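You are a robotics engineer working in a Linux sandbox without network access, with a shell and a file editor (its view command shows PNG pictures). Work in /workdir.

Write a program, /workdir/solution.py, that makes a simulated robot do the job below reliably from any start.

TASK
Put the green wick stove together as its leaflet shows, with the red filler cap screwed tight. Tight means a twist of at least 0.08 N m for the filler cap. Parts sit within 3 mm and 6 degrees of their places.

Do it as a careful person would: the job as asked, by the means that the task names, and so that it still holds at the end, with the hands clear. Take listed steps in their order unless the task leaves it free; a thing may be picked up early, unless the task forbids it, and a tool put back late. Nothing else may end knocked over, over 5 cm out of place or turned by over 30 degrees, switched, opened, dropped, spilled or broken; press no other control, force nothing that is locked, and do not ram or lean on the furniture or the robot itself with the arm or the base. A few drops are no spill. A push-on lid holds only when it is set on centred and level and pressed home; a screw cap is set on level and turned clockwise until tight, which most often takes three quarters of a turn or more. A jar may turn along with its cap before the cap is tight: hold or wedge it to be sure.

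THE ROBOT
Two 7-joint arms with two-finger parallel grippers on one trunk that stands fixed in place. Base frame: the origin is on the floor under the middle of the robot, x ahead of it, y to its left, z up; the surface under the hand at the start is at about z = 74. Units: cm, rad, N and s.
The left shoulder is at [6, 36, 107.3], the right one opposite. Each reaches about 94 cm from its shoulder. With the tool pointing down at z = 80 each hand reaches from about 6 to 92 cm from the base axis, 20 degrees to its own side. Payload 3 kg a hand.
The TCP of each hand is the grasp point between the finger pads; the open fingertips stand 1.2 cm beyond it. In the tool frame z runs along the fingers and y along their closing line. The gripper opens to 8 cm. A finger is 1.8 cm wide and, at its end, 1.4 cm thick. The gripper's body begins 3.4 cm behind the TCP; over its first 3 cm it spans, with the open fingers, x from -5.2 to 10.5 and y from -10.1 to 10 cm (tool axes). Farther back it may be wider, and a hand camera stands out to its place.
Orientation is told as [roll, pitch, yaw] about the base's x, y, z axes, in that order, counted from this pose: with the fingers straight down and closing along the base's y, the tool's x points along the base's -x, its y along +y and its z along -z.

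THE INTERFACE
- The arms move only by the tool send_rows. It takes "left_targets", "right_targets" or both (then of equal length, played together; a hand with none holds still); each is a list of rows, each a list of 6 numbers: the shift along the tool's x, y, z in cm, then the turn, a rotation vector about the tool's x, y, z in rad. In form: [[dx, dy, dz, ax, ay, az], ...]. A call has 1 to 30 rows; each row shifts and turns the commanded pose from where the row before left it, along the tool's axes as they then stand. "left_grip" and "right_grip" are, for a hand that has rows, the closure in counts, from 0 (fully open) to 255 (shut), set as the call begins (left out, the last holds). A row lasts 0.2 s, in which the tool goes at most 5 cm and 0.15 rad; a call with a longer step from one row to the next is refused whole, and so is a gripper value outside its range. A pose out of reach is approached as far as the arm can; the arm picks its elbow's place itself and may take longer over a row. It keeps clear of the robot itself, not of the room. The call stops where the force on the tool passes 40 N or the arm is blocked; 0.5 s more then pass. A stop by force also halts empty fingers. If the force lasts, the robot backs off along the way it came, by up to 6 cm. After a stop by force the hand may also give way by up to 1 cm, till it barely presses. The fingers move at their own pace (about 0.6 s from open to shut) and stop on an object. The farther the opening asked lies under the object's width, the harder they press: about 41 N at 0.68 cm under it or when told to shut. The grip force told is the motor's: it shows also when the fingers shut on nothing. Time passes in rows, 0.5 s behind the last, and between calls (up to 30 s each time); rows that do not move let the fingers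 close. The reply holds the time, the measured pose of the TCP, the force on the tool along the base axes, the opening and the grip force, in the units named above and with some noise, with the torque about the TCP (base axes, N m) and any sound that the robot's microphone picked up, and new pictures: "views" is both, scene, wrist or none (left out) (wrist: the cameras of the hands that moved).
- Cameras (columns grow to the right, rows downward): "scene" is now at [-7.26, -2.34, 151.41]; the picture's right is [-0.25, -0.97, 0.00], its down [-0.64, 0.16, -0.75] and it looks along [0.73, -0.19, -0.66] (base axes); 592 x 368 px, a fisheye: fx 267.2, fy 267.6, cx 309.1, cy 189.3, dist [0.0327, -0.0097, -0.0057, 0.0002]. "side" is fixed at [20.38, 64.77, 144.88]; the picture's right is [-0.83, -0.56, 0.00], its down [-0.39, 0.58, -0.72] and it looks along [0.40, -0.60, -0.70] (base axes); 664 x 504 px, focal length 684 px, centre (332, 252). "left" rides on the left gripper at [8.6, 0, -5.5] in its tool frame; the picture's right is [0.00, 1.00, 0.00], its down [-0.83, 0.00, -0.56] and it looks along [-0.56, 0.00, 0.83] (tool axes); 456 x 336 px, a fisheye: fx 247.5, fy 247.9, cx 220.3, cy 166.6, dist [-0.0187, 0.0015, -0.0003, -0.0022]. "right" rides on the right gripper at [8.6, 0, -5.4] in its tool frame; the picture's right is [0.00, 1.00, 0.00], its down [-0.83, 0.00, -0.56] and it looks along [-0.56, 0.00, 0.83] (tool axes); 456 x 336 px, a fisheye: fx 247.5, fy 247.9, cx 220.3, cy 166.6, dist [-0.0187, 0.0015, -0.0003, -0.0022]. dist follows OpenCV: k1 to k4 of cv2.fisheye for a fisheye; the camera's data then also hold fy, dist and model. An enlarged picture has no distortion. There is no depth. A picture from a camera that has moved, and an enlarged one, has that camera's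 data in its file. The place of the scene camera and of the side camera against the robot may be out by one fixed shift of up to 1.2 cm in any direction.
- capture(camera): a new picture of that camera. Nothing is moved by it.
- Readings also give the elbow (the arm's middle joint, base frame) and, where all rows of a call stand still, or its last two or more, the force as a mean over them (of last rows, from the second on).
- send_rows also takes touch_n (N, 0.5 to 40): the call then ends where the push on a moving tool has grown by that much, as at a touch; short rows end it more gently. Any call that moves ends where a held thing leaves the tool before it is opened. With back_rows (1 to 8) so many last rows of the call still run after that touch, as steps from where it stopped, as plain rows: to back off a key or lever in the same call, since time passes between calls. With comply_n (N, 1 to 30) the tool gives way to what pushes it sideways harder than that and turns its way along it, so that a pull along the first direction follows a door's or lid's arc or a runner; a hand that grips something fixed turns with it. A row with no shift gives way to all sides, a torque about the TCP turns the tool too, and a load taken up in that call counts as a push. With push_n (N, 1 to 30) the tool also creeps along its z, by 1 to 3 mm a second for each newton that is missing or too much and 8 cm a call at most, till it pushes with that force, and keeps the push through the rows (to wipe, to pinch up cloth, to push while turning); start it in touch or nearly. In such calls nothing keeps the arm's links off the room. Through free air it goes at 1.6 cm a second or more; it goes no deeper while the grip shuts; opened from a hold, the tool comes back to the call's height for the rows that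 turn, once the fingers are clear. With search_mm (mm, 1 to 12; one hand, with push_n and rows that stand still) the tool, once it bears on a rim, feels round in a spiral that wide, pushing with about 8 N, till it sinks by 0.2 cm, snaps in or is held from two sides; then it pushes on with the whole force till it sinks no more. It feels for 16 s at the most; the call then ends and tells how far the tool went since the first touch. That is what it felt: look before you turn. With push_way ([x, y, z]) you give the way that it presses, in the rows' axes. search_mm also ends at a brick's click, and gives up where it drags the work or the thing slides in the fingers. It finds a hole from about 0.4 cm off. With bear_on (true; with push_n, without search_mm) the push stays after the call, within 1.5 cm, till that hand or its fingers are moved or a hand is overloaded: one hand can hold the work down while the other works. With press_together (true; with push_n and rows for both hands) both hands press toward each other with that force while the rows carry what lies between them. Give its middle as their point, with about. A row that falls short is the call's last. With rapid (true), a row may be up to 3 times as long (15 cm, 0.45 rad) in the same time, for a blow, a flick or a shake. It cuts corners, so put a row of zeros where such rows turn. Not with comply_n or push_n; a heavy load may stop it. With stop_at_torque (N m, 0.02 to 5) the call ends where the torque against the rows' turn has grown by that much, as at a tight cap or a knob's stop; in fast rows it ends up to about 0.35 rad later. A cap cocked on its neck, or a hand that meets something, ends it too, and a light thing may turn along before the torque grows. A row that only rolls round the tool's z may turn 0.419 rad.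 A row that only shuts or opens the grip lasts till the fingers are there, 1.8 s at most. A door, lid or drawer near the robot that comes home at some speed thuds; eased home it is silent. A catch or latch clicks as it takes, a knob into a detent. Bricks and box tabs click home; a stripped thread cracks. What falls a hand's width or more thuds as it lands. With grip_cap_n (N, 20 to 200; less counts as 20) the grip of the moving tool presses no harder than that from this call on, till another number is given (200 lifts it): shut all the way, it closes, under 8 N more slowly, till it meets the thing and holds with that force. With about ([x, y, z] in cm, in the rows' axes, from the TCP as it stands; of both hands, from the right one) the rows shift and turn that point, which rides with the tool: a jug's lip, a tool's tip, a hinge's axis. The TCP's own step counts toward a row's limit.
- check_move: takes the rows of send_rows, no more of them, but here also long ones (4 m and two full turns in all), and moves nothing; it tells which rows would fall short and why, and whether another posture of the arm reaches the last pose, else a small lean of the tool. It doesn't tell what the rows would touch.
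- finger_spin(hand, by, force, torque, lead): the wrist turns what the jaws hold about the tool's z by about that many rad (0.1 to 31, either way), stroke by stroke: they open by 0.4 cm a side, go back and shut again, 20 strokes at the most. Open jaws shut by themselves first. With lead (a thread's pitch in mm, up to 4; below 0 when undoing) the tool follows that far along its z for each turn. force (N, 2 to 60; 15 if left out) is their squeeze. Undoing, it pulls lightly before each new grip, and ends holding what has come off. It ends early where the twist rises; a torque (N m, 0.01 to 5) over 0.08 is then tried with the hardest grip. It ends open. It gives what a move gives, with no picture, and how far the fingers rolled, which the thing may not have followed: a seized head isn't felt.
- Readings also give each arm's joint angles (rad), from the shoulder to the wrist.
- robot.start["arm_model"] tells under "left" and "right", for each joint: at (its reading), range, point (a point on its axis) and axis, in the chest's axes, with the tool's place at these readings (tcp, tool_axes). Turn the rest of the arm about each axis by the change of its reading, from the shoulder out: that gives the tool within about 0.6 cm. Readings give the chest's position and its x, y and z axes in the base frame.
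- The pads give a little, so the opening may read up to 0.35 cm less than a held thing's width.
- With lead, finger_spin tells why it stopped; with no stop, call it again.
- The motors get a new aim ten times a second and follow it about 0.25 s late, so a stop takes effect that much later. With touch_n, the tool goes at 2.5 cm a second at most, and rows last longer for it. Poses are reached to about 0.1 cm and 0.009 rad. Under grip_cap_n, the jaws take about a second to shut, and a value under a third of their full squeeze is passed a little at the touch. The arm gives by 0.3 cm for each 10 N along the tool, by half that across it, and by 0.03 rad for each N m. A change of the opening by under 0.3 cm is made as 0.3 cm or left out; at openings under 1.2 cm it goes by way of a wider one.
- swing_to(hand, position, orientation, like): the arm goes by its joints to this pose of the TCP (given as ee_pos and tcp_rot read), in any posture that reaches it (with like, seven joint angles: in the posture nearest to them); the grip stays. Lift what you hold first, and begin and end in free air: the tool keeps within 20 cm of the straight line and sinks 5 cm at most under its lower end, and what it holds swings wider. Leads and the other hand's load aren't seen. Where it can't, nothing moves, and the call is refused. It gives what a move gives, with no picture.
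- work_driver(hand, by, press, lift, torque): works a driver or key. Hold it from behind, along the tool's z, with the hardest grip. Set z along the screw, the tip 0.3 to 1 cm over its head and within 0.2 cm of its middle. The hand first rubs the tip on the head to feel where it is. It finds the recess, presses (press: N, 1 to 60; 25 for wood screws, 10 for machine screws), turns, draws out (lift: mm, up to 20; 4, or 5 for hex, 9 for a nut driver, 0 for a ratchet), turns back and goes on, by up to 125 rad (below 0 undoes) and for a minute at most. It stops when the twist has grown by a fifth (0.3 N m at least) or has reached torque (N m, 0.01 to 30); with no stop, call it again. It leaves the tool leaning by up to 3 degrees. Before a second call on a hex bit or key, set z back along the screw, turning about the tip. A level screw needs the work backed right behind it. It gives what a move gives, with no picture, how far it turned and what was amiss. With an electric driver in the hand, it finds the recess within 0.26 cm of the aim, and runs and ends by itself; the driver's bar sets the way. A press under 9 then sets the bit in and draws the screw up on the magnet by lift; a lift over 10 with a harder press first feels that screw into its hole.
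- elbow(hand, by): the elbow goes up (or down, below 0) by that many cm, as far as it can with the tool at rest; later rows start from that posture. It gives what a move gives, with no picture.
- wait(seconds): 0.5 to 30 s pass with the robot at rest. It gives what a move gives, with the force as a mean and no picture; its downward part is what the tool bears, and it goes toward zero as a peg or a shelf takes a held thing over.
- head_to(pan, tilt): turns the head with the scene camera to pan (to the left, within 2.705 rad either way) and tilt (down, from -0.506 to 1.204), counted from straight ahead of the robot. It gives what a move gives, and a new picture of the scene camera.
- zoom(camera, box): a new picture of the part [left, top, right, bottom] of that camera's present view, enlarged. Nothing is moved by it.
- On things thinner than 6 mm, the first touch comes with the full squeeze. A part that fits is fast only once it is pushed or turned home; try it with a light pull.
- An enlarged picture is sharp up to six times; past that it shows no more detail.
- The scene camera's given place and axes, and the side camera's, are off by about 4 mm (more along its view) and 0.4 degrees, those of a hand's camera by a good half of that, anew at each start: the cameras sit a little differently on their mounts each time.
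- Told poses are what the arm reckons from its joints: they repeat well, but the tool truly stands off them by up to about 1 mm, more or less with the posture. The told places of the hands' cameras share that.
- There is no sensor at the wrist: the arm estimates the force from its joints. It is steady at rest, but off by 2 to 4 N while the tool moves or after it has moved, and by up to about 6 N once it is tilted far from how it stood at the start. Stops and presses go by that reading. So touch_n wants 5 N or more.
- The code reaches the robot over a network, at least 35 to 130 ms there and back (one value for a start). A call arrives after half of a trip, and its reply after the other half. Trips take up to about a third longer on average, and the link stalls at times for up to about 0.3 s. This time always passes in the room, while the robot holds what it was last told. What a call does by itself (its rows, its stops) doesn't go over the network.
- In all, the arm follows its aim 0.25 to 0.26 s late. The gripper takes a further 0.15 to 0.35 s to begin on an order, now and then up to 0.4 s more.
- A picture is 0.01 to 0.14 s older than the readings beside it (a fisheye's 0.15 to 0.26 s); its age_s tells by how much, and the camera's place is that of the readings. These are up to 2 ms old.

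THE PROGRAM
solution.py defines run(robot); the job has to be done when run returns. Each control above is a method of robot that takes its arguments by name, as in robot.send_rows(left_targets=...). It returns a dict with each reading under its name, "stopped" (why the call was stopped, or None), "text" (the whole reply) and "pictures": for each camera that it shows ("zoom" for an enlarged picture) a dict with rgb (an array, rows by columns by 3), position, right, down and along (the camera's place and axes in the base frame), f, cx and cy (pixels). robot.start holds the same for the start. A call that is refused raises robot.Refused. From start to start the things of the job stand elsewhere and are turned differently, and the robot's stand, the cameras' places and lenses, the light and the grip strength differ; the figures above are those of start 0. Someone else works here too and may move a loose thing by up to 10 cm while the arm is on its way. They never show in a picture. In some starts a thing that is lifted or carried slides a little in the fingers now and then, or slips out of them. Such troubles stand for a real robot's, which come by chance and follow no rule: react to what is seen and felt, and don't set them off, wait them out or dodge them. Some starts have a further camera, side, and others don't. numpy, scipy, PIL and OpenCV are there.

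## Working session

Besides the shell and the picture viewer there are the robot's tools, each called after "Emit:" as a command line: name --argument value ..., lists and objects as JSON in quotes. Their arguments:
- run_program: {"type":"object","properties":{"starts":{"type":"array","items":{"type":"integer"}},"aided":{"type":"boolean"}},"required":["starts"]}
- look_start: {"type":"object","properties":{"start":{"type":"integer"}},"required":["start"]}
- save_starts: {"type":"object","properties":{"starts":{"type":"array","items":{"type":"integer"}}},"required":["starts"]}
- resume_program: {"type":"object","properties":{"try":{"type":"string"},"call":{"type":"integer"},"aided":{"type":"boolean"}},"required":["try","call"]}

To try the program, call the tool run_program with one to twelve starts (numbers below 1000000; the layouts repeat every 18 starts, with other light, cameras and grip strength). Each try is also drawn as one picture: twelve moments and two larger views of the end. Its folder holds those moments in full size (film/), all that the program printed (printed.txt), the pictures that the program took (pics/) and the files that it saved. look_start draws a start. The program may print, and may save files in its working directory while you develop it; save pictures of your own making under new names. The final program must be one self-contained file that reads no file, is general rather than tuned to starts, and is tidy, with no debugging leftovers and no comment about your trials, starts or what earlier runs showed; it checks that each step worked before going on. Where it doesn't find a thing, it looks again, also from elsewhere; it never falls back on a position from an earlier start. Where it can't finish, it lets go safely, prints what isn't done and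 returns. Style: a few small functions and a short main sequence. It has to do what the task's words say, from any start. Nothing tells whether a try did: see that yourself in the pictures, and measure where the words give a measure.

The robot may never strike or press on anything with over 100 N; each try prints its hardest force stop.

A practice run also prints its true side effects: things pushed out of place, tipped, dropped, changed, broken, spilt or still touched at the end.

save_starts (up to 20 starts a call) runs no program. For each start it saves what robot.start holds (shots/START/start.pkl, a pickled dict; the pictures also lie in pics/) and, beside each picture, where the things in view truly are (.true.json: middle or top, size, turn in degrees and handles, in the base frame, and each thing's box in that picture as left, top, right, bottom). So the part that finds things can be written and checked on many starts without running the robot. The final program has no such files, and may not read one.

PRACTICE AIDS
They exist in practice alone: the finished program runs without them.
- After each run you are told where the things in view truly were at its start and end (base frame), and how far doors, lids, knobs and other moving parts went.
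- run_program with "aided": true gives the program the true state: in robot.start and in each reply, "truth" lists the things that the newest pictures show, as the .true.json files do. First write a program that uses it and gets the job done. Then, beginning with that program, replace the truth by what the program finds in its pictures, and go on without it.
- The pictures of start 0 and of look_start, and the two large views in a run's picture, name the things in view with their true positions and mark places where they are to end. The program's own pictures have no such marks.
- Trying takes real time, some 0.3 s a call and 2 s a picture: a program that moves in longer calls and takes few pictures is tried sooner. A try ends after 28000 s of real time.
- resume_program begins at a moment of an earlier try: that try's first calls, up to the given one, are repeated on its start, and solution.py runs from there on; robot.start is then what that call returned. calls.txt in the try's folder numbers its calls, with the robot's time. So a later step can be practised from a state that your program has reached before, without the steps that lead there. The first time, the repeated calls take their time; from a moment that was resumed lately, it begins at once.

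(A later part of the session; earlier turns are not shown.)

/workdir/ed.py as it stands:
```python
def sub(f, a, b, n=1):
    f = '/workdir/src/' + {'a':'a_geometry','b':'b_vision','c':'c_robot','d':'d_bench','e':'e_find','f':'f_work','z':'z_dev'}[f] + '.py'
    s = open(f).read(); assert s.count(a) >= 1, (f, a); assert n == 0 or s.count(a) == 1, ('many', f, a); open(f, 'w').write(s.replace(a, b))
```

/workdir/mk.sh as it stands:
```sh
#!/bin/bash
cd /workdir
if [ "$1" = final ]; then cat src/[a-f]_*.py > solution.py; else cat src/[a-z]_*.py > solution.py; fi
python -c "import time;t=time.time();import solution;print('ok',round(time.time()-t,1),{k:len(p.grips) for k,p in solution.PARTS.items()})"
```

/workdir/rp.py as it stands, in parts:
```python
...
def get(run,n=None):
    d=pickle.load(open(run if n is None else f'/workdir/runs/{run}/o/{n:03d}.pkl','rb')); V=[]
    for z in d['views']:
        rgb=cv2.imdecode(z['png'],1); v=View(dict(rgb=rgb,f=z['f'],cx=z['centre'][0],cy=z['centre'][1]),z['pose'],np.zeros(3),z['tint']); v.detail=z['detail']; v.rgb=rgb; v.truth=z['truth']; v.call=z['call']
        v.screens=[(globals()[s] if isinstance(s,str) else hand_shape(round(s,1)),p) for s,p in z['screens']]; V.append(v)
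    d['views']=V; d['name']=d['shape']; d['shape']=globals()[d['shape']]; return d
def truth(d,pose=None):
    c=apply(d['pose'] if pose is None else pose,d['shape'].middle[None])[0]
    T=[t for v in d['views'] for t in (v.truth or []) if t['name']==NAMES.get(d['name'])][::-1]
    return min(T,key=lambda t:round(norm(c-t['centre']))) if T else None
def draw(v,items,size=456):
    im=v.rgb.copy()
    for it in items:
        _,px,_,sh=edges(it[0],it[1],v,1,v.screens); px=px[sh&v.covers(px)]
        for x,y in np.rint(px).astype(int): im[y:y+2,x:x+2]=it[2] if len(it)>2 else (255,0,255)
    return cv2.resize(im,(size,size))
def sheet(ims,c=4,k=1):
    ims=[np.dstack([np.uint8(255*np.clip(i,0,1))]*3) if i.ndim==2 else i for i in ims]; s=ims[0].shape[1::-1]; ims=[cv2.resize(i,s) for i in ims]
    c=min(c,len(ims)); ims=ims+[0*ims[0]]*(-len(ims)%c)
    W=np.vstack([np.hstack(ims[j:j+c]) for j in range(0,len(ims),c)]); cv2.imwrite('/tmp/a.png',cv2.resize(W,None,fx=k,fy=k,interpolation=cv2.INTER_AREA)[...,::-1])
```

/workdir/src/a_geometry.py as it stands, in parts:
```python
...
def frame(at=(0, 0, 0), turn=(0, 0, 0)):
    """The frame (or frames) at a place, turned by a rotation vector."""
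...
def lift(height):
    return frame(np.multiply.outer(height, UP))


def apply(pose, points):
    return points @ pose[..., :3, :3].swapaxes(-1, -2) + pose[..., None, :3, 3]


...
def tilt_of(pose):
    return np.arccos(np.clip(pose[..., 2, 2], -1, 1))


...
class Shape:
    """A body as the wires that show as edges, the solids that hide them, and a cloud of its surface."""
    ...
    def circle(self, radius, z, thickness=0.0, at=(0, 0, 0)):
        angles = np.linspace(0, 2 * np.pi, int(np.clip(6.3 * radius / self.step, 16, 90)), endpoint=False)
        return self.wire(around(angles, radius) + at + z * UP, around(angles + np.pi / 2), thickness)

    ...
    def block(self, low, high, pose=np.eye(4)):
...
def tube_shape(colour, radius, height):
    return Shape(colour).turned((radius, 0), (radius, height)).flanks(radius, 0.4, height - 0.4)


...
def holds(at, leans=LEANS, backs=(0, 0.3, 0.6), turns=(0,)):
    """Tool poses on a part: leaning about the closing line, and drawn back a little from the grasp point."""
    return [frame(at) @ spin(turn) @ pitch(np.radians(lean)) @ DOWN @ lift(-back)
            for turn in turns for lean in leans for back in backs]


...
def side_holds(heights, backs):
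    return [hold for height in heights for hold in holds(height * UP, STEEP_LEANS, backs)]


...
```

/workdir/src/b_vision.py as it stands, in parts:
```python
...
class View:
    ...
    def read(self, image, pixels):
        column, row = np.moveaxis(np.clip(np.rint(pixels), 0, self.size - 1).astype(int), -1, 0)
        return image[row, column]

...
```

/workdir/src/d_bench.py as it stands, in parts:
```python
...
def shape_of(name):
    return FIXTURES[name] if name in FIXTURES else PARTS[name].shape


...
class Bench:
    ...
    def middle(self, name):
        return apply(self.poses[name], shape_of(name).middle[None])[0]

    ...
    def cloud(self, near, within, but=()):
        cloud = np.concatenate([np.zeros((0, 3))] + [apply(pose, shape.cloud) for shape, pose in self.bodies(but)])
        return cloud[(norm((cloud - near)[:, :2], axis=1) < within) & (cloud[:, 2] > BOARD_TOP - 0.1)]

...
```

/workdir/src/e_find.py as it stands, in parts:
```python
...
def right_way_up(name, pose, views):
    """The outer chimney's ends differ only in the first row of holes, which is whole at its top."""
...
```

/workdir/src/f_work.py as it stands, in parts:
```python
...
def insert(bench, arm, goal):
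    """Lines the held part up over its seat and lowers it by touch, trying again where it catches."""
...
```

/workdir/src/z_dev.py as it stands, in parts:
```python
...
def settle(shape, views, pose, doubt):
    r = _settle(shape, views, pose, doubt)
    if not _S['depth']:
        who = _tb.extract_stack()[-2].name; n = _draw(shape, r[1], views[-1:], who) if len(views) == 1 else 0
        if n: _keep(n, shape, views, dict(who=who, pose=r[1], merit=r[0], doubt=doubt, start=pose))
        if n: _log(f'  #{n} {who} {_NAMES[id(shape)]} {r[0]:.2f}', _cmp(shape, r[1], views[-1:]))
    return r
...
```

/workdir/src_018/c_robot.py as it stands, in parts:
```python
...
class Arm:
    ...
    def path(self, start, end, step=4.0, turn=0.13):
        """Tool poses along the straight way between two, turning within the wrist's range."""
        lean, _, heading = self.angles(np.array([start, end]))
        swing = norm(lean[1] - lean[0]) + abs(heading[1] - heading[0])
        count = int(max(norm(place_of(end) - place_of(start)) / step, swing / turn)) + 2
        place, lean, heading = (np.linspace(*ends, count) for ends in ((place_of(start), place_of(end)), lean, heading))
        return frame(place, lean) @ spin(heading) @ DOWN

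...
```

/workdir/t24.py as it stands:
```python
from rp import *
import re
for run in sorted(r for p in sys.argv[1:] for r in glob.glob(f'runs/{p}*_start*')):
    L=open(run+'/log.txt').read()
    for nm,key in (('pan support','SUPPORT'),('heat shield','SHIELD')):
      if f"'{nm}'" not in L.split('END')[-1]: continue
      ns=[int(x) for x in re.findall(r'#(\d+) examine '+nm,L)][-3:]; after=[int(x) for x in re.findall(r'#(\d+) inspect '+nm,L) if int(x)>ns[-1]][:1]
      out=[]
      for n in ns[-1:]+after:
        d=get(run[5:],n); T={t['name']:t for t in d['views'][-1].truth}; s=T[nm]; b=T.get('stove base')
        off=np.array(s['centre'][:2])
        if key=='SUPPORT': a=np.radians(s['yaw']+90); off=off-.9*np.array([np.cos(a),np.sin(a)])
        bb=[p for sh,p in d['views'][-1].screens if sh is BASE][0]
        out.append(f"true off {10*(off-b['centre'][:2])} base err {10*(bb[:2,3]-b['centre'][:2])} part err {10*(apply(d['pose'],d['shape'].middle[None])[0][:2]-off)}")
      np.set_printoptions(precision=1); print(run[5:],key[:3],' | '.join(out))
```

```bash
cd /workdir && python t22.py 017 018 019 020 2>&1 | tail -40; cat t23.py; cat rp.py; cat ov.py
```

```text
017_start0 fil 0.3 | bur 1.4 | inn 1.0 | out 0.0 | hea 1.4 [1. 1.] | pan 0.6 [-0.6  0.1] | legs 0.6 0.2 0.9
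017_start1 fil 0.7 | bur 0.0 | inn 0.0 | out 0.0 | hea 1.0 [0. 1.] | pan 1.0 [ 1.  -0.2] | legs 0.6 1.0 0.2
017_start10 fil   - | bur   - | inn   - | out   - | hea   - | pan   - | legs 
017_start11 fil 1.0 | bur 0.0 | inn 1.4 | out 0.0 | hea 1.0 [0. 1.] | pan 1.1 [-1.  -0.4] | legs 0.2 1.8 0.7
017_start13 fil 1.3 | bur 0.0 | inn 1.4 | out 1.0 | hea 0.0 [0. 0.] | pan 2.0 [-2. -0.] | legs 0.4 2.4 0.9
017_start16 fil 0.4 | bur 1.0 | inn 2.2 | out 1.0 | hea 3.2 [ 0.9 -3. ] | pan   - | legs 0.2 23.3
017_start4 fil 0.6 | bur 1.0 | inn 2.0 | out 1.0 | hea 2.2 [-0.9  2. ] | pan   - | legs 1.1 2.0 4.0
017_start5 fil   - | bur   - | inn   - | out   - | hea   - | pan   - | legs 
017_start6 fil 0.3 | bur 1.0 | inn 0.0 | out 193.6 | hea   - | pan   - | legs 
017_start7 fil 0.7 | bur 1.0 | inn   - | out   - | hea   - | pan   - | legs 
017_start8 fil 1.3 | bur 1.0 | inn   - | out   - | hea   - | pan   - | legs 
017_start9 fil 0.0 | bur 0.0 | inn 1.4 | out 233.5 | hea   - | pan   - | legs 
018_start10 fil 1.0 | bur 0.0 | inn 1.4 | out 1.0 | hea 1.0 [0. 1.] | pan 0.5 [-0.5  0.2] | legs 1.4 1.2 1.0
018_start4 fil 0.4 | bur 0.0 | inn 1.0 | out 0.0 | hea 1.0 [0. 1.] | pan   - | legs 0.8 1.6
018_start5 fil 0.6 | bur 1.0 | inn 0.0 | out 1.0 | hea 0.0 [0. 0.] | pan 0.2 [0.2 0.1] | legs 1.2 0.8 0.4
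018_start6 fil 0.3 | bur 1.0 | inn 1.4 | out 1.0 | hea 1.0 [1. 0.] | pan 0.5 [-0.5  0.2] | legs 0.4 1.2 0.5
018_start7 fil 0.6 | bur 1.0 | inn 0.0 | out 1.4 | hea 2.2 [-1.1  2. ] | pan 2.0 [-2.   0.2] | legs 1.2 1.5 0.6
018_start8 fil 0.0 | bur 1.0 | inn 0.0 | out 0.0 | hea 1.0 [0. 1.] | pan 1.3 [-1.   0.8] | legs 1.4 2.1 1.0
019_start12 fil 0.4 | bur 1.0 | inn 0.0 | out 0.0 | hea 1.4 [-1.  1.] | pan   - | legs 
019_start2 fil 0.0 | bur 1.0 | inn 1.4 | out 1.0 | hea 0.0 [0. 0.] | pan   - | legs 1.4 1.0 203.6
019_start3 fil 0.9 | bur 1.0 | inn 1.4 | out 1.0 | hea 0.0 [0. 0.] | pan 2.1 [-2.1 -0.6] | legs 0.9 2.7 1.7
019_start4 fil 0.7 | bur 0.0 | inn 1.0 | out 1.0 | hea 1.0 [-1.  0.] | pan 3.2 [-3.  -1.1] | legs 1.1 1.9 1.6
020_start12 fil 0.3 | bur 1.0 | inn 1.0 | out 1.0 | hea 1.4 [-1.  1.] | pan 0.6 [-0.6  0.1] | legs 1.2 1.2 1.8
020_start14 fil 0.7 | bur 1.4 | inn 1.0 | out 2.2 | hea 2.2 [1. 2.] | pan   - | legs 0.4 2.4
020_start15 fil 0.2 | bur 1.0 | inn 0.0 | out 1.0 | hea 0.0 [0. 0.] | pan 1.9 [-1.9 -0.1] | legs 1.2 1.8 1.4
020_start16 fil 0.4 | bur 0.0 | inn 0.0 | out 1.4 | hea 1.4 [-1.  1.] | pan   - | legs 0.2
020_start17 fil 0.7 | bur 1.4 | inn 0.0 | out 1.0 | hea 1.0 [-0.  1.] | pan   - | legs 0.4
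020_start9 fil 0.6 | bur 0.0 | inn 1.4 | out 0.0 | hea 1.4 [1. 1.] | pan 2.8 [-2.8 -0. ] | legs 1.2 2.5 1.6
import glob,re,numpy as np,collections
np.set_printoptions(precision=2,suppress=True,linewidth=200)
R=collections.defaultdict(list)
for run in sorted(glob.glob('runs/0[12]*_start*')):
    if run[5:8]<'018': continue
    L=open(run+'/log.txt').read().split('\n')
    fits=[(l,re.search(r'#(\d+) (\w+) ([a-z ]+) (-?[\d.]+) \[.*err \[([^\]]*)\]',l)) for l in L]
    fits=[m for l,m in fits if m]
    for k,m in enumerate(fits):
        if m[2]!='track_base': continue
        e=np.array(m[5].split(),float)[:2]
        if fits[k-1][2]=='examine': o=fits[k-1]; key='hand '+o[3]
        elif k+1<len(fits): o=fits[k+1]; key='insp '+o[3]
        e2=np.array(o[5].split(),float)[:2]
        if np.hypot(*e2)<1: R[key].append((float(m[4]),np.hypot(*e),np.hypot(*(e-e2)),run[5:],m[1]))
for k in sorted(R):
    a=np.array([r[:3] for r in R[k]]); print(f'{k:22}',len(a),'merit',np.percentile(a[:,0],[0,50]),'abs',np.percentile(a[:,1],[50,90,100]),'rel',np.percentile(a[:,2],[50,90,100]))
for r in R['insp pan support']: print(np.array(r[:3]),r[3:])
# replay helper for o/NNN.pkl
import sys,glob,time,pickle,numpy as np,cv2
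np.set_printoptions(precision=2,suppress=True,linewidth=200)
for f in sorted(glob.glob('/workdir/src/[a-f]_*.py')): exec(compile(open(f).read(),f,'exec'))
NAMES = {'BASE': 'stove base', 'CAP': 'filler cap', 'RING': 'burner ring', 'INNER': 'inner chimney', 'OUTER': 'outer chimney', 'SHIELD': 'heat shield', 'LEG': 'stove leg', 'SUPPORT': 'pan support'}
def get(run,n=None):
    d=pickle.load(open(run if n is None else f'/workdir/runs/{run}/o/{n:03d}.pkl','rb')); V=[]
    for z in d['views']:
        rgb=cv2.imdecode(z['png'],1); v=View(dict(rgb=rgb,f=z['f'],cx=z['centre'][0],cy=z['centre'][1]),z['pose'],np.zeros(3),z['tint']); v.detail=z['detail']; v.rgb=rgb; v.truth=z['truth']; v.call=z['call']
        v.screens=[(globals()[s] if isinstance(s,str) else hand_shape(round(s,1)),p) for s,p in z['screens']]; V.append(v)
    d['views']=V; d['name']=d['shape']; d['shape']=globals()[d['shape']]; return d
def truth(d,pose=None):
    c=apply(d['pose'] if pose is None else pose,d['shape'].middle[None])[0]
    T=[t for v in d['views'] for t in (v.truth or []) if t['name']==NAMES.get(d['name'])][::-1]
    return min(T,key=lambda t:round(norm(c-t['centre']))) if T else None
def draw(v,items,size=456):
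    im=v.rgb.copy()
    for it in items:
        _,px,_,sh=edges(it[0],it[1],v,1,v.screens); px=px[sh&v.covers(px)]
        for x,y in np.rint(px).astype(int): im[y:y+2,x:x+2]=it[2] if len(it)>2 else (255,0,255)
    return cv2.resize(im,(size,size))
def sheet(ims,c=4,k=1):
    ims=[np.dstack([np.uint8(255*np.clip(i,0,1))]*3) if i.ndim==2 else i for i in ims]; s=ims[0].shape[1::-1]; ims=[cv2.resize(i,s) for i in ims]
    c=min(c,len(ims)); ims=ims+[0*ims[0]]*(-len(ims)%c)
    W=np.vstack([np.hstack(ims[j:j+c]) for j in range(0,len(ims),c)]); cv2.imwrite('/tmp/a.png',cv2.resize(W,None,fx=k,fy=k,interpolation=cv2.INTER_AREA)[...,::-1])
import sys,glob,cv2,numpy as np
d=sys.argv[1]; ims=[]
for n in sys.argv[2:]:
    f=glob.glob(f'/workdir/runs/{d}/o/{int(n):03d}_*.jpg')[0]; im=cv2.imread(f)
    for k in range(0,im.shape[1],456):
        t=im[:,k:k+456].copy(); cv2.putText(t,f.split('/')[-1][:-4],(3,14),0,.5,(0,255,255),1); ims.append(t)
c=min(4,len(ims)); ims+=[0*ims[0]]*(-len(ims)%c)
W=np.vstack([np.hstack(ims[k:k+c]) for k in range(0,len(ims),c)])
if len(ims)>4: W=cv2.resize(W,None,fx=.8,fy=.8,interpolation=cv2.INTER_AREA)
cv2.imwrite('/tmp/a.png',W)
```

```bash
cd /workdir && python t23.py; grep -n "support" runs/020_start9/log.txt | tail -22 | cut -c1-200
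```

```text
258:[710 1084s]   #144 examine pan support 0.67 [47.88 -4.74 96.06] tilt 3.9 err [-0.03 -0.04  0.09] true tilt 4
260:[713 1088s]   #145 examine pan support 0.70 [47.87 -4.77 97.36] tilt 0.9 err [-0.04  0.02  0.06] true tilt 1
263:[725 1102s]   #146 examine pan support 0.68 [47.85 -4.73 96.08] tilt 3.9 err [-0.07 -0.03  0.01] true tilt 4
265:[728 1105s]   #147 examine pan support 0.70 [47.85 -4.74 97.37] tilt 1.1 err [-0.07 -0.05  0.08] true tilt 1
269:[735 1114s]   #148 examine pan support 0.69 [48.05 -4.81 96.37] tilt 0.7 err [-0.07 -0.01  0.06] true tilt 1
271:[738 1117s]   #149 examine pan support 0.71 [48.04 -4.8  97.57] tilt 2.3 err [-0.08 -0.    0.05] true tilt 2
275:[745 1126s]   #150 examine pan support 0.67 [48.11 -4.76 96.37] tilt 0.7 err [-0.01  0.03  0.06] true tilt 1
277:[746 1128s] TROUBLE the pan support does not go into its seat
281:[756 1146s] is_seated pan support False [-0.69 27.45  0.38]
292:[806 1228s]   #161 inspect pan support 0.76 [48.32 22.68 76.14] tilt 0.3 err [-0.   -0.03  0.04] true tilt 0
293:[806 1228s] is_seated pan support False [-0.24 27.15  0.08]
294:[807 1228s] plan pan support left final grip [ 2.4  -4.16  2.15] 0.0 pick [50.56 18.44 77.12] lean 0 heading -62 wound 0.1 place [49.7  -8.67 96.06] lean 0 heading -62 wound 0.5
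295:[811 1233s]   #162 confirm pan support 0.77 [48.31 22.64 76.15] tilt 0.3 err [-0.01 -0.06  0.04] true tilt 0
296:[815 1238s]   #163 confirm pan support 0.74 [48.32 22.67 76.14] tilt 0.2 err [-0.   -0.04  0.03] true tilt 0
297:[819 1243s]   #164 examine pan support 0.74 [48.33 22.59 80.6 ] tilt 0.4 err [ 0.01 -0.02 -0.  ] true tilt 0
299:[824 1251s]   #165 examine pan support 0.71 [47.51 -4.37 99.18] tilt 0.6 err [-0.01  0.03  0.07] true tilt 1
302:[836 1267s]   #166 examine pan support 0.66 [47.47 -4.54 95.16] tilt 0.1 err [-0.05 -0.05  0.06] true tilt 0
305:[839 1272s] is_seated pan support True [-0.   -0.12 19.05]
307:[852 1292s]   #168 inspect pan support 0.69 [47.19 -4.63 95.18] tilt 0.1 err [-0.23 -0.14  0.08] true tilt 0
308:[852 1292s]   #169 inspect pan support 0.69 [47.19 -4.63 95.18] tilt 0.2 err [-0.23 -0.14  0.08] true tilt 0
309:[852 1292s] is_seated pan support True [-0.27 -0.08 19.06]
310:[855 1302s] END ['filler cap', 'burner ring', 'inner chimney', 'outer chimney', 'heat shield', 'first leg', 'second leg', 'third leg', 'pan support'] 115cpuTraceback (most recent call last):
  File "/workdir/t23.py", line 6, in <module>
    L=open(run+'/log.txt').read().split('\n')
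      ~~~~^^^^^^^^^^^^^^^^
FileNotFoundError: [Errno 2] No such file or directory: 'runs/021_start4/log.txt'
```

```bash
cd /workdir && sed -i "s/^    L=open(run+'\/log.txt').read().split/    if not glob.glob(run+'\/log.txt'): continue\n    L=open(run+'\/log.txt').read().split/" t23.py && python t23.py; sed -n 225,258p runs/020_start9/log.txt | cut -c1-170
```

```text
hand burner ring       32 merit [0.73 0.84] abs [0.1  0.15 0.24] rel [0.07 0.16 0.25]
hand filler cap        32 merit [0.8  0.84] abs [0.07 0.13 0.19] rel [0.09 0.19 0.24]
hand heat shield       50 merit [0.73 0.83] abs [0.11 0.18 0.23] rel [0.14 0.22 0.38]
hand inner chimney     32 merit [0.77 0.84] abs [0.09 0.18 0.2 ] rel [0.09 0.17 0.29]
hand outer chimney     48 merit [0.76 0.83] abs [0.11 0.18 0.21] rel [0.09 0.15 0.19]
hand pan support       14 merit [0.45 0.59] abs [0.16 0.3  0.35] rel [0.16 0.28 0.36]
hand stove leg         77 merit [0.59 0.77] abs [0.11 0.2  0.29] rel [0.09 0.2  0.36]
insp pan support       3 merit [0.33 0.45] abs [0.19 0.22 0.22] rel [0.08 0.17 0.19]
insp stove leg         5 merit [0.66 0.7 ] abs [0.11 0.22 0.26] rel [0.08 0.12 0.13]
[0.33 0.22 0.19] ('018_start10', '121')
[0.45 0.14 0.08] ('018_start6', '116')
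[0.52 0.19 0.08] ('019_start3', '129')
[609 953s]    stop send_rows stopped in row 18 (right hand): TOUCH [[-2.3, -0.1, 0.4]]
[611 954s]   #128 examine stove leg 0.88 [ 43.28 -11.4   87.61] tilt 0.2 err [-0.22 -0.1   0.11] true tilt 0
[611 954s] examine foot in tool [ 0.08  0.1  12.34] axis [-0.01  0.   -1.  ] opening 1.19
[614 960s] let_go
[624 972s]   #129 track_base stove base 0.70 [47.48 -4.63 79.31] tilt 0.2 err [-0.22 -0.13  0.01] true tilt 0
[624 972s]   #130 inspect stove leg 0.81 [ 43.11 -11.37  87.59] tilt 1.9 err [-0.19 -0.07  0.09] true tilt 2
[624 972s] is_seated third leg True [-3.92 -6.89  5.06]
[635 990s]   #131 inspect pan support 0.75 [51.87 32.37 76.18] tilt 0.2 err [-0.02  0.08  0.08] true tilt 0
[635 990s] is_seated pan support False [ 3.25 37.13  0.17]
[636 990s] plan pan support left final grip [2.4  4.16 2.15] 0.0 pick [49.97 36.78 77.13] lean 0 heading -67 wound -0.4 place [50.07 -0.51 96.04] lean 0 heading -122 woun
[641 996s]   #132 confirm pan support 0.80 [51.9  32.35 76.14] tilt 0.0 err [0.   0.05 0.04] true tilt 0
[645 1001s]   #133 confirm pan support 0.80 [51.92 32.33 76.12] tilt 0.1 err [0.02 0.04 0.02] true tilt 0
[649 1006s]   #134 examine pan support 0.79 [51.87 32.35 80.64] tilt 0.3 err [-0.02 -0.05  0.04] true tilt 0
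[649 1006s] examine foot in tool [-4.78 -0.04  2.27] axis [-0.01  0.   -1.  ] opening 0.59
[654 1015s]   #135 examine pan support 0.77 [47.59 -4.61 99.2 ] tilt 0.3 err [-0.03 -0.01 -0.  ] true tilt 0
[654 1015s] examine foot in tool [-4.75 -0.03  2.31] axis [-0.01 -0.   -1.  ] opening 0.59
[664 1028s]    stop send_rows stopped in row 5 (left hand): TOUCH [[-1.4, -0.5, -4.5]]
[666 1029s]   #136 examine pan support 0.77 [47.54 -4.63 95.13] tilt 0.1 err [ 0.02 -0.03  0.03] true tilt 0
[666 1029s] examine foot in tool [-4.79 -0.01  2.32] axis [-0.02 -0.   -1.  ] opening 0.59
[669 1035s] let_go
[669 1035s] is_seated pan support True [ 0.02 -0.03 19.02]
[679 1046s]   #137 track_base stove base 0.53 [47.89 -4.73 79.32] tilt 0.2 err [ 0.19 -0.23  0.02] true tilt 0
[679 1046s]   #138 inspect pan support 0.70 [47.41 -4.45 95.14] tilt 0.3 err [-0.01  0.04  0.04] true tilt 0
[679 1046s]   #139 inspect pan support 0.49 [47.37 -4.48 94.37] tilt 8.1 err [-0.06 -0.   -0.85] true tilt 0
[679 1046s] is_seated pan support False [-0.53  0.23 19.03]
[680 1046s] plan pan support left final grip [ 2.4  -4.16  2.15] 0.0 pick [49.67 -8.68 96.12] lean 0 heading -62 wound 0.5 place [50.17 -8.96 96.06] lean 0 heading -62 wo
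[685 1055s]   #140 confirm pan support 0.71 [47.4  -4.5  95.14] tilt 0.4 err [-0.02 -0.    0.03] true tilt 0
[689 1060s]   #141 confirm pan support 0.68 [47.38 -4.48 95.12] tilt 0.4 err [-0.04  0.01  0.02] true tilt 0
[693 1065s]   #142 examine pan support 0.70 [47.44 -4.47 99.57] tilt 0.4 err [-0.08  0.02 -0.04] true tilt 0
[693 1065s] examine foot in tool [ 4.81 -0.05  2.14] axis [-0. -0. -1.] opening 0.59
[698 1070s]   #143 examine pan support 0.70 [47.99 -4.75 99.19] tilt 0.2 err [-0.02 -0.05 -0.01] true tilt 0
[698 1070s] examine foot in tool [ 4.78 -0.04  2.09] axis [-0.  0. -1.] opening 0.59
[708 1083s]    stop send_rows stopped in row 3 (left hand): TOUCH [[-0.5, 0.4, -0.1]]
[710 1084s]   #144 examine pan support 0.67 [47.88 -4.74 96.06] tilt 3.9 err [-0.03 -0.04  0.09] true tilt 4
```

```bash
cd /workdir && python t24.py 017 018 019 020 2>&1 | grep SHI | cut -c1-200
```

```text
017_start0 SHI true off [1. 1.] base err [0.1 0.6] part err [-0.3 -0.4] | true off [1. 1.] base err [0.1 0.6] part err [0.4 0.3]
017_start1 SHI true off [0. 1.] base err [1.6 0.7] part err [ 2.3 -1.1] | true off [0. 1.] base err [1.6 0.7] part err [1.9 0.2]
017_start11 SHI true off [0. 1.] base err [ 1.  -0.2] part err [ 1.3 -1.3] | true off [0. 1.] base err [ 1.  -0.2] part err [0.2 0.1]
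017_start13 SHI true off [0. 0.] base err [-0.5 -0.6] part err [-1.  -1.7] | true off [0. 0.] base err [-0.5 -0.6] part err [-0.3 -0.7]
017_start16 SHI true off [-2.  1.] base err [ 0.  -1.1] part err [ 1.7 -2.2] | true off [-2.  0.] base err [ 0.  -1.1] part err [-0.  -1.2]
017_start4 SHI true off [-1.  2.] base err [ 2.4 -2.2] part err [ 2.7 -3.9] | true off [-1.  2.] base err [ 2.4 -2.2] part err [ 1.4 -0.2]
018_start10 SHI true off [1. 2.] base err [-0.9  0.6] part err [-1.5 -1.4] | true off [0. 1.] base err [-0.9  0.6] part err [-0.4  0.5]
018_start4 SHI true off [-1.  1.] base err [-0.1 -1.3] part err [ 1.5 -2.1] | true off [0. 1.] base err [-0.1 -1.3] part err [0.2 0.3]
018_start5 SHI true off [0. 0.] base err [0.4 0.3] part err [ 0.6 -0.3] | true off [0. 0.] base err [0.4 0.3] part err [0.2 0.6]
018_start6 SHI true off [1. 0.] base err [1.8 0.2] part err [ 1. -0.] | true off [1. 0.] base err [1.8 0.2] part err [1.8 0.3]
018_start7 SHI true off [-1.  2.] base err [-0.7  0.3] part err [-0.4 -2. ] | true off [-1.  2.] base err [-0.7  0.3] part err [-1.2 -0.9]
018_start8 SHI true off [0. 1.] base err [0.3 1. ] part err [ 1.  -0.8] | true off [0. 1.] base err [0.3 1. ] part err [0.1 0.5]
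019_start12 SHI true off [-1.  1.] base err [0.1 0.3] part err [ 1.  -1.5] | true off [-1.  1.] base err [0.1 0.3] part err [0.7 0. ]
019_start2 SHI true off [0. 0.] base err [-0.5  0.3] part err [-0.1 -0.9] | true off [0. 0.] base err [-0.5  0.3] part err [-1.2  0.1]
019_start3 SHI true off [0. 1.] base err [-0.8  0.7] part err [ 0.2 -1.2] | true off [0. 1.] base err [-0.8  0.7] part err [-1.1  0.1]
019_start4 SHI true off [-1.  0.] base err [ 0.3 -0.9] part err [ 1.3 -1.1] | true off [-1.  0.] base err [ 0.3 -0.9] part err [-0.2 -1. ]
020_start12 SHI true off [-1.  0.] base err [ 0.2 -0.4] part err [ 2.  -1.4] | true off [-1.  1.] base err [ 0.2 -0.4] part err [ 0.9 -0.9]
020_start14 SHI true off [1. 2.] base err [-0.9  1.6] part err [-0.5 -0.3] | true off [1. 2.] base err [-0.9  1.6] part err [0.4 1.2]
020_start15 SHI true off [-1.  0.] base err [-1.2 -0.8] part err [-0.3 -1.7] | true off [-1.  0.] base err [-1.2 -0.8] part err [-0.6 -0.4]
020_start16 SHI true off [0. 1.] base err [-0.3 -1.6] part err [ 1.1 -2.5] | true off [-1.  1.] base err [-0.3 -1.6] part err [-0.6  0.8]
020_start17 SHI true off [0. 1.] base err [1.4 0.1] part err [ 0.9 -1. ] | true off [0. 1.] base err [1.4 0.1] part err [ 0.8 -0.1]
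020_start9 SHI true off [1. 1.] base err [-2.  -0.5] part err [-2.9 -1.8] | true off [1. 1.] base err [-2.  -0.5] part err [-2.5 -1.4]
```

```bash
cd /workdir && cat > t25.py <<'E'
from rp import *
import re
out=[]
for run in sorted(r for p in sys.argv[1:] for r in glob.glob(f'runs/{p}*_start*')):
    L=open(run+'/log.txt').read()
    if "'heat shield'" not in L.split('END')[-1]: continue
    ns=[int(x) for x in re.findall(r'#(\d+) examine heat shield',L)][-4:]
    row=[]
    for n in ns[:3]:
        d=get(run[5:],n); v=d['views'][-1]; T={t['name']:t for t in v.truth}
        if 'heat shield' not in T: continue
        tool=v.screens[0][1]; c=apply(d['pose'],SHIELD.middle[None])[0]; t=np.array(T['heat shield']['centre'])
        e=(c-t)@tool[:3,:3]; loc=apply(inv(tool),c[None])[0]; tr=apply(inv(tool),t[None])[0]
        s=np.sign(loc[1]); ax=(d['pose'][:3,2]@tool[:3,:3])
        row.append(f"est {loc} err {10*e*[1,s,1]} ax {np.degrees(ax[:2]*[1,s]).round(1)} tt {T['heat shield']['tilt']}")
        out.append([*(10*e*[1,s,1]),s])
    print(run[5:],row[-1])
out=np.array(out)
for s in (1,-1): print(s,(out[:,3]==s).sum(),out[out[:,3]==s].mean(0),out[out[:,3]==s].std(0))
E
python t25.py 017 018 019 020
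```

```text
017_start0 est [ 0.09 -4.67  5.61] err [ 0.28 -0.4   0.02] ax [-0.9  0.6] tt 0
017_start1 est [0.08 4.57 5.6 ] err [-0.23 -2.34 -0.23] ax [-0.6  0.9] tt 0
017_start11 est [-0.04  4.58  5.66] err [ 1.26 -1.59 -0.48] ax [-0.4  1.4] tt 1
017_start13 est [ 0.11 -4.57  5.71] err [ 1.8  -0.28  0.06] ax [-0.6  1.2] tt 1
017_start16 est [0.14 4.67 5.65] err [ 2.15 -0.85  0.  ] ax [-0.5  1.1] tt 1
017_start4 est [ 0.52 -4.69  5.54] err [ 5.09 -0.08 -3.68] ax [-0.1  1. ] tt 0
018_start10 est [ 0.08 -4.59  5.82] err [ 1.11 -0.91 -0.41] ax [-0.6  1.3] tt 0
018_start4 est [0.27 4.63 5.97] err [ 2.06 -0.06  0.11] ax [0.6 1.9] tt 0
018_start5 est [ 0.13 -4.76  5.69] err [0.89 0.71 0.83] ax [-0.1  0.9] tt 0
018_start6 est [ 0.06 -4.78  5.64] err [0.43 1.1  0.14] ax [-0.4  0.9] tt 0
018_start7 est [0.11 4.7  5.62] err [1.15 0.51 0.54] ax [-0.1  1. ] tt 0
018_start8 est [0.08 4.58 5.69] err [ 0.95 -1.38 -0.36] ax [0.  1.4] tt 1
019_start12 est [0.14 4.63 5.61] err [ 1.67 -0.77 -0.48] ax [-0.3  1.4] tt 0
019_start2 est [0.17 4.7  5.73] err [ 0.7  -0.13 -0.69] ax [-0.3  1.5] tt 0
019_start3 est [0.15 4.67 5.69] err [ 1.45 -0.27 -0.37] ax [-0.3  1.3] tt 0
019_start4 est [0.15 4.63 5.6 ] err [ 2.21 -1.39 -0.3 ] ax [0.3 0.8] tt 0
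020_start12 est [0.14 4.58 5.69] err [ 1.19 -1.01 -0.09] ax [-0.5  1.2] tt 0
020_start14 est [0.13 4.76 5.59] err [ 0.81  0.83 -0.1 ] ax [-0.3  1.1] tt 1
020_start15 est [0.14 4.68 5.8 ] err [2.01 0.37 0.05] ax [-0.8  1.7] tt 1
020_start16 est [0.21 4.5  6.25] err [ 2.52 -0.79  0.46] ax [-0.2  3.7] tt 1
020_start17 est [0.06 4.6  5.77] err [ 0.72 -0.96  0.35] ax [-0.   1.2] tt 0
020_start9 est [ 0.13 -4.46  5.89] err [ 1.31 -2.15 -0.09] ax [0.  1.6] tt 1
1 45 [ 1.34 -0.71 -0.04  1.  ] [0.71 0.77 0.36 0.  ]
-1 21 [ 1.65 -0.46 -0.48 -1.  ] [1.46 0.9  1.31 0.  ]
```

```bash
cd /workdir && cat > t26.py <<'E'
from rp import *
import re
ims=[]
for run in ('019_start4','020_start12'):
    L=open('runs/'+run+'/log.txt').read()
    n=[int(x) for x in re.findall(r'#(\d+) examine heat shield',L)][-2]
    d=get(run,n); v=d['views'][-1]; T={t['name']:t for t in v.truth}; print(T['heat shield'])
    t=np.array(T['heat shield']['centre']); tp=frame(t-SHIELD.middle)
    ims+= [cv2.resize(v.rgb,(700,700)), draw(v,[(SHIELD,d['pose']),(SHIELD,tp,(0,255,0))],700)]
sheet(ims,2)
E
python t26.py
```

```text
{'name': 'heat shield', 'centre': [41.3, -4.9, 89.8], 'size': [10.0, 10.0, 10.4], 'yaw': -23.0, 'tilt': 0, 'foot_top_z': [84.5, 95.0]}
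{'name': 'heat shield', 'centre': [55.4, -4.5, 89.8], 'size': [10.0, 10.0, 10.4], 'yaw': 69.0, 'tilt': 0, 'foot_top_z': [84.6, 95.0]}
```

View /tmp/a.png

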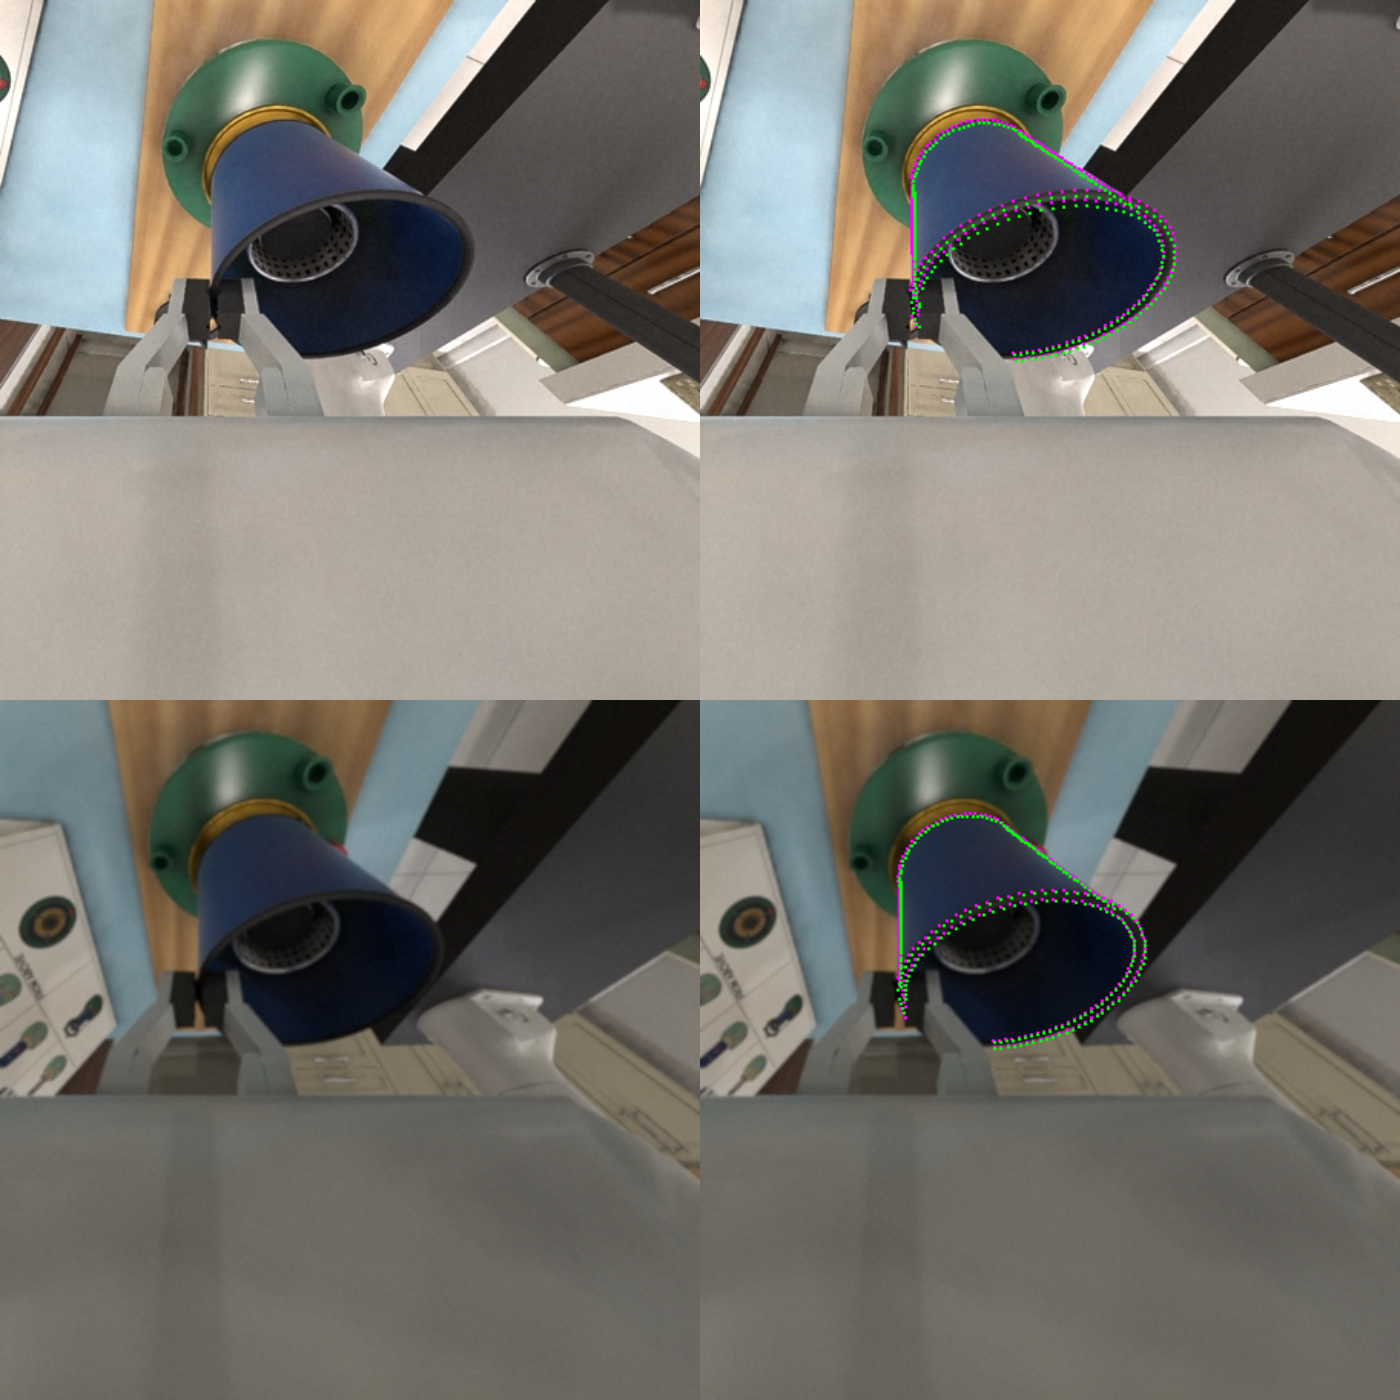

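```bash
cd /workdir && cat > t27.py <<'E'
from rp import *
import re
H=[];I=[]
for run in sorted(r for p in ('018','019','020') for r in glob.glob(f'runs/{p}*_start*')):
    L=open(run+'/log.txt').read()
    if "'heat shield'" not in L.split('END')[-1]: continue
    ns=[int(x) for x in re.findall(r'#(\d+) examine heat shield',L)]
    d=get(run[5:],ns[-2]); b=get(run[5:],ns[-2]+1); d['berr']=apply(b['pose'],BASE.middle[None])[0]-truth(b)['centre']; d['berr'][2]=0; H.append(d)
    ns=[int(x) for x in re.findall(r'#(\d+) inspect heat shield',L)]
    I.append(get(run[5:],ns[0]))
def mk(wall,rim,th,z,fr,fz,ft): return tube_shape("blue", wall, 10.4).circle(fr, fz, ft).circle(rim, z, th)
def ev(p):
    S=mk(*p); E=[];M=[];M2=[];E2=[]
    for d in H:
        m,pose=settle(S,d['views'],d['pose'],SNUG); tool=d['views'][-1].screens[0][1]
        c=apply(pose,S.middle[None])[0]; s=np.sign(apply(inv(tool),c[None])[0][1])
        E.append([*(10*((c-truth(d)['centre']-d['berr'])@tool[:3,:3])*[1,s,1]),*np.degrees((pose[:3,2]@tool[:3,:3])[:2]*[1,s])]); M.append(m)
    for d in I:
        m,pose=settle(S,d['views'],d['pose'],SNUG); M2.append(m); E2.append(10*(apply(pose,S.middle[None])[0]-truth(d)['centre']))
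    print(p,'hand %.3f'%np.mean(M),np.median(E,0),np.std(E,0)[:2],'table %.3f'%np.mean(M2),np.median(E2,0),flush=True)
if __name__=='__main__':
    base=[4.81,4.81,.14,10.32,4.8,.17,.08]; ev(base)
    for k,dl in ((0,.05),(1,.05),(2,.04),(3,.06),(4,.06),(5,.1),(6,.06)):
        for s in (1,-1):
            p=list(base); p[k]=round(p[k]+s*dl,3); ev(p)
E
time python t27.py
```

```text
[4.81, 4.81, 0.14, 10.32, 4.8, 0.17, 0.08] hand 0.831 [ 1.16 -0.58 -0.05 -0.19  1.35] [0.43 0.5 ] table 0.816 [-0.33 -0.27  0.25]
[4.86, 4.81, 0.14, 10.32, 4.8, 0.17, 0.08] hand 0.835 [ 0.81 -0.33  0.1  -0.05  1.31] [0.43 0.49] table 0.839 [-0.27 -0.22  0.17]
[4.76, 4.81, 0.14, 10.32, 4.8, 0.17, 0.08] hand 0.808 [ 1.43 -0.86 -0.34 -0.38  1.36] [0.47 0.48] table 0.811 [-0.26 -0.22  0.18]
[4.81, 4.86, 0.14, 10.32, 4.8, 0.17, 0.08] hand 0.814 [ 0.82 -0.52  0.25 -0.46  1.44] [0.44 0.52] table 0.838 [-0.19 -0.11 -0.68]
[4.81, 4.76, 0.14, 10.32, 4.8, 0.17, 0.08] hand 0.832 [ 1.44 -0.64 -0.36  0.09  1.25] [0.43 0.49] table 0.784 [-0.4  -0.44  1.01]
[4.81, 4.81, 0.18, 10.32, 4.8, 0.17, 0.08] hand 0.752 [ 1.19 -0.52 -0.2  -0.22  1.43] [0.42 0.51] table 0.764 [-0.33 -0.37  0.29]
[4.81, 4.81, 0.1, 10.32, 4.8, 0.17, 0.08] hand 0.802 [ 1.4  -0.64 -0.11 -0.1   1.42] [0.43 0.51] table 0.817 [-0.48 -0.42  1.3 ]
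[4.81, 4.81, 0.14, 10.38, 4.8, 0.17, 0.08] hand 0.830 [ 1.11 -0.57  0.56 -0.19  1.33] [0.44 0.5 ] table 0.813 [-0.29 -0.25 -0.33]
[4.81, 4.81, 0.14, 10.26, 4.8, 0.17, 0.08] hand 0.832 [ 1.21 -0.6  -0.68 -0.22  1.36] [0.43 0.5 ] table 0.817 [-0.4  -0.3   0.86]
[4.81, 4.81, 0.14, 10.32, 4.86, 0.17, 0.08] hand 0.826 [ 1.07 -0.49 -0.1  -0.14  1.32] [0.45 0.47] table 0.819 [-0.48 -0.29  0.28]
[4.81, 4.81, 0.14, 10.32, 4.74, 0.17, 0.08] hand 0.833 [ 1.36 -0.77 -0.18 -0.34  1.39] [0.42 0.5 ] table 0.798 [-0.2  -0.26  0.26]
[4.81, 4.81, 0.14, 10.32, 4.8, 0.27, 0.08] hand 0.831 [ 1.24 -0.65 -0.1  -0.24  1.36] [0.43 0.5 ] table 0.818 [-0.42 -0.33  0.27]
[4.81, 4.81, 0.14, 10.32, 4.8, 0.07, 0.08] hand 0.829 [ 1.09 -0.53 -0.01 -0.16  1.33] [0.43 0.49] table 0.813 [-0.22 -0.23  0.26]
[4.81, 4.81, 0.14, 10.32, 4.8, 0.17, 0.14] hand 0.825 [ 0.91 -0.4   0.06 -0.1   1.28] [0.44 0.5 ] table 0.801 [-0.25 -0.38  0.42]
[4.81, 4.81, 0.14, 10.32, 4.8, 0.17, 0.02] hand 0.839 [ 1.41 -0.82 -0.2  -0.29  1.38] [0.42 0.48] table 0.810 [-0.48 -0.42  0.23]
real	0m18.430s
user	0m18.293s
sys	0m0.276s
```

```bash
cd /workdir && cat > t28.py <<'E'
from t27 import *
for p in ([4.88,4.85,.13,10.3,4.87,.15,.08],[4.9,4.85,.13,10.28,4.88,.12,.1],[4.9,4.88,.12,10.28,4.88,.12,.06],[4.92,4.85,.13,10.27,4.85,.13,.13],[4.88,4.86,.13,10.27,4.86,.13,.13],[4.95,4.86,.13,10.27,4.86,.13,.13],[4.88,4.84,.14,10.3,4.86,.05,.04],[4.87,4.83,.13,10.3,4.85,.14,.08]): ev(p)
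E
python t28.py
```

```text
[4.88, 4.85, 0.13, 10.3, 4.87, 0.15, 0.08] hand 0.836 [ 0.28 -0.05  0.43 -0.09  1.31] [0.42 0.49] table 0.862 [-0.23  0.06 -0.31]
[4.9, 4.85, 0.13, 10.28, 4.88, 0.12, 0.1] hand 0.836 [0.   0.14 0.37 0.02 1.25] [0.43 0.5 ] table 0.870 [-0.16  0.07 -0.18]
[4.9, 4.88, 0.12, 10.28, 4.88, 0.12, 0.06] hand 0.827 [ 0.02  0.05  0.44 -0.23  1.39] [0.4  0.49] table 0.850 [-0.17  0.16 -0.64]
[4.92, 4.85, 0.13, 10.27, 4.85, 0.13, 0.13] hand 0.830 [-0.15  0.21  0.31  0.07  1.25] [0.42 0.48] table 0.869 [-0.12  0.11 -0.07]
[4.88, 4.86, 0.13, 10.27, 4.86, 0.13, 0.13] hand 0.838 [ 0.11  0.05  0.25 -0.07  1.3 ] [0.43 0.49] table 0.862 [-0.16  0.02 -0.17]
[4.95, 4.86, 0.13, 10.27, 4.86, 0.13, 0.13] hand 0.820 [-0.45  0.43  0.48  0.15  1.21] [0.46 0.49] table 0.833 [-0.16  0.01 -0.25]
[4.88, 4.84, 0.14, 10.3, 4.86, 0.05, 0.04] hand 0.838 [ 0.39 -0.13  0.27 -0.1   1.33] [0.42 0.49] table 0.876 [-0.18  0.   -0.19]
[4.87, 4.83, 0.13, 10.3, 4.85, 0.14, 0.08] hand 0.838 [ 0.5  -0.16  0.24 -0.04  1.29] [0.42 0.5 ] table 0.849 [-0.33 -0.03  0.05]
```

```bash
cd /workdir && cp -r src src_024 && cat > /tmp/e1.py <<'E'
import sys; sys.path.insert(0,'/workdir')
from ed import sub
sub('a','SHIELD = tube_shape("blue", 4.81, 10.4).circle(4.8, 0.17, 0.08).circle(4.81, 10.32, 0.14)','SHIELD = tube_shape("blue", 4.9, 10.4).circle(4.87, 0.1, 0.08).circle(4.85, 10.28, 0.13)')
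sub('a','holds((0, 4.8, 10.5)','holds((0, 4.85, 10.5)')
sub('a','''def tube_holds(height):''','''def rod_holds(heights, leans):
    """Holds on a rod that lies on the ground: the fingers' lowest corner reaches 0.4 cm past its axis."""
    backs = 1.2 + (0.9 * np.abs(np.cos(np.radians(leans))) - 0.4) / np.abs(np.sin(np.radians(leans)))
    return [holds(height * UP, [lean], [back])[0] for height in heights for lean, back in zip(leans, backs)]


def tube_holds(height):''')
sub('a','holds(12 * UP, (45, -45), (1.52,)) + side_holds((1, 4, 7, 10, 13), (0.8, 1.5))','rod_holds((12,), (45, -45)) + rod_holds((1, 4, 7, 10, 13), STEEP_LEANS)')
sub('a','''BOARD = Shape("wood", 0.75).block((-12.25, -43, -0.9), (12.25, 43, 0)).block((-10.4, -40.4, 0), (-5.9, -23, 2.8))''',
'''RACK = np.array([(-10.4, -40.4, 0), (-5.9, -23, 2.8)])
BOARD = Shape("wood", 0.75).block((-12.25, -43, -0.9), (12.25, 43, 0)).block(*RACK)''')
sub('d','''        places[:, 2] = TABLE if shape is LEAFLET else self.ground(places)
''','''        places[:, 2] = TABLE if shape is LEAFLET else self.ground(places)
        if name in LEGS:
            on_board = apply(inv(self.poses["board"]), places)[:, :2]
            places[((on_board > RACK[0, :2]) & (on_board < RACK[1, :2])).all(-1), 2] += RACK[1, 2]
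''')
sub('d','''            places = places[taken.query(places[:, :2])[0] > min(shape.cloud[:, 0].max() - 0.8, 3) + 0.5]
''','''            room = 4 if other is LEAFLET else min(shape.cloud[:, 0].max() - 0.3, 3.5)
            places = places[taken.query(places[:, :2])[0] > room]
''')
sub('d','''    def shift_base(self, pose):''','''    def headroom(self, name, pose):
        """How far a thing's lowest point is above the ground; below zero where it is surely under it."""
        points = apply(pose, shape_of(name).cloud)
        heights, ground = points[:, 2], self.ground(points)
        return max((heights - ground).min(), 0) + min(heights.min() - ground.min(), 0)

    def note(self, name, pose):
        """Keeps a thing's pose, resting it on the ground if it is about there."""
        headroom = self.headroom(name, pose)
        self.poses[name] = lift(-headroom) @ pose if headroom < 0.5 else pose

    def shift_base(self, pose):''')
sub('e','''    points = apply(pose, shape.cloud)
    strayed = cKDTree(apply(believed, shape.cloud)).query(points)[0].max() > 2
    sunk = max(bench.ground(points).min() - points[:, 2].min(), 0)
    sure = sunk < 0.6 and merit > SURE[shape] - 0.08 * (tilt_of(pose) > 0.8 or on_stove and not strayed)
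''','''    strayed = cKDTree(apply(believed, shape.cloud)).query(apply(pose, shape.cloud))[0].max() > 2
    least = SURE[shape] - 0.08 * (tilt_of(pose) > 0.8 or on_stove and not strayed)
    sure = merit > least and bench.headroom(name, pose) > -0.6
''')
sub('e','bench.poses[name] = lift(sunk) @ right_way_up(name, pose, views)','bench.note(name, right_way_up(name, pose, views))')
sub('f','bench.poses[name] = settle(shape, [*views, view], pose, SNUG)[1]','bench.note(name, settle(shape, [*views, view], pose, SNUG)[1])')
sub('z',"_DROP = ('second leg', 'third leg')","_DROP = ()")
E
python /tmp/e1.py && ./mk.sh
```

```text
ok 0.4 {'filler cap': 59, 'burner ring': 15, 'inner chimney': 79, 'outer chimney': 68, 'heat shield': 54, 'pan support': 26, 'first leg': 65, 'second leg': 65, 'third leg': 65}
```

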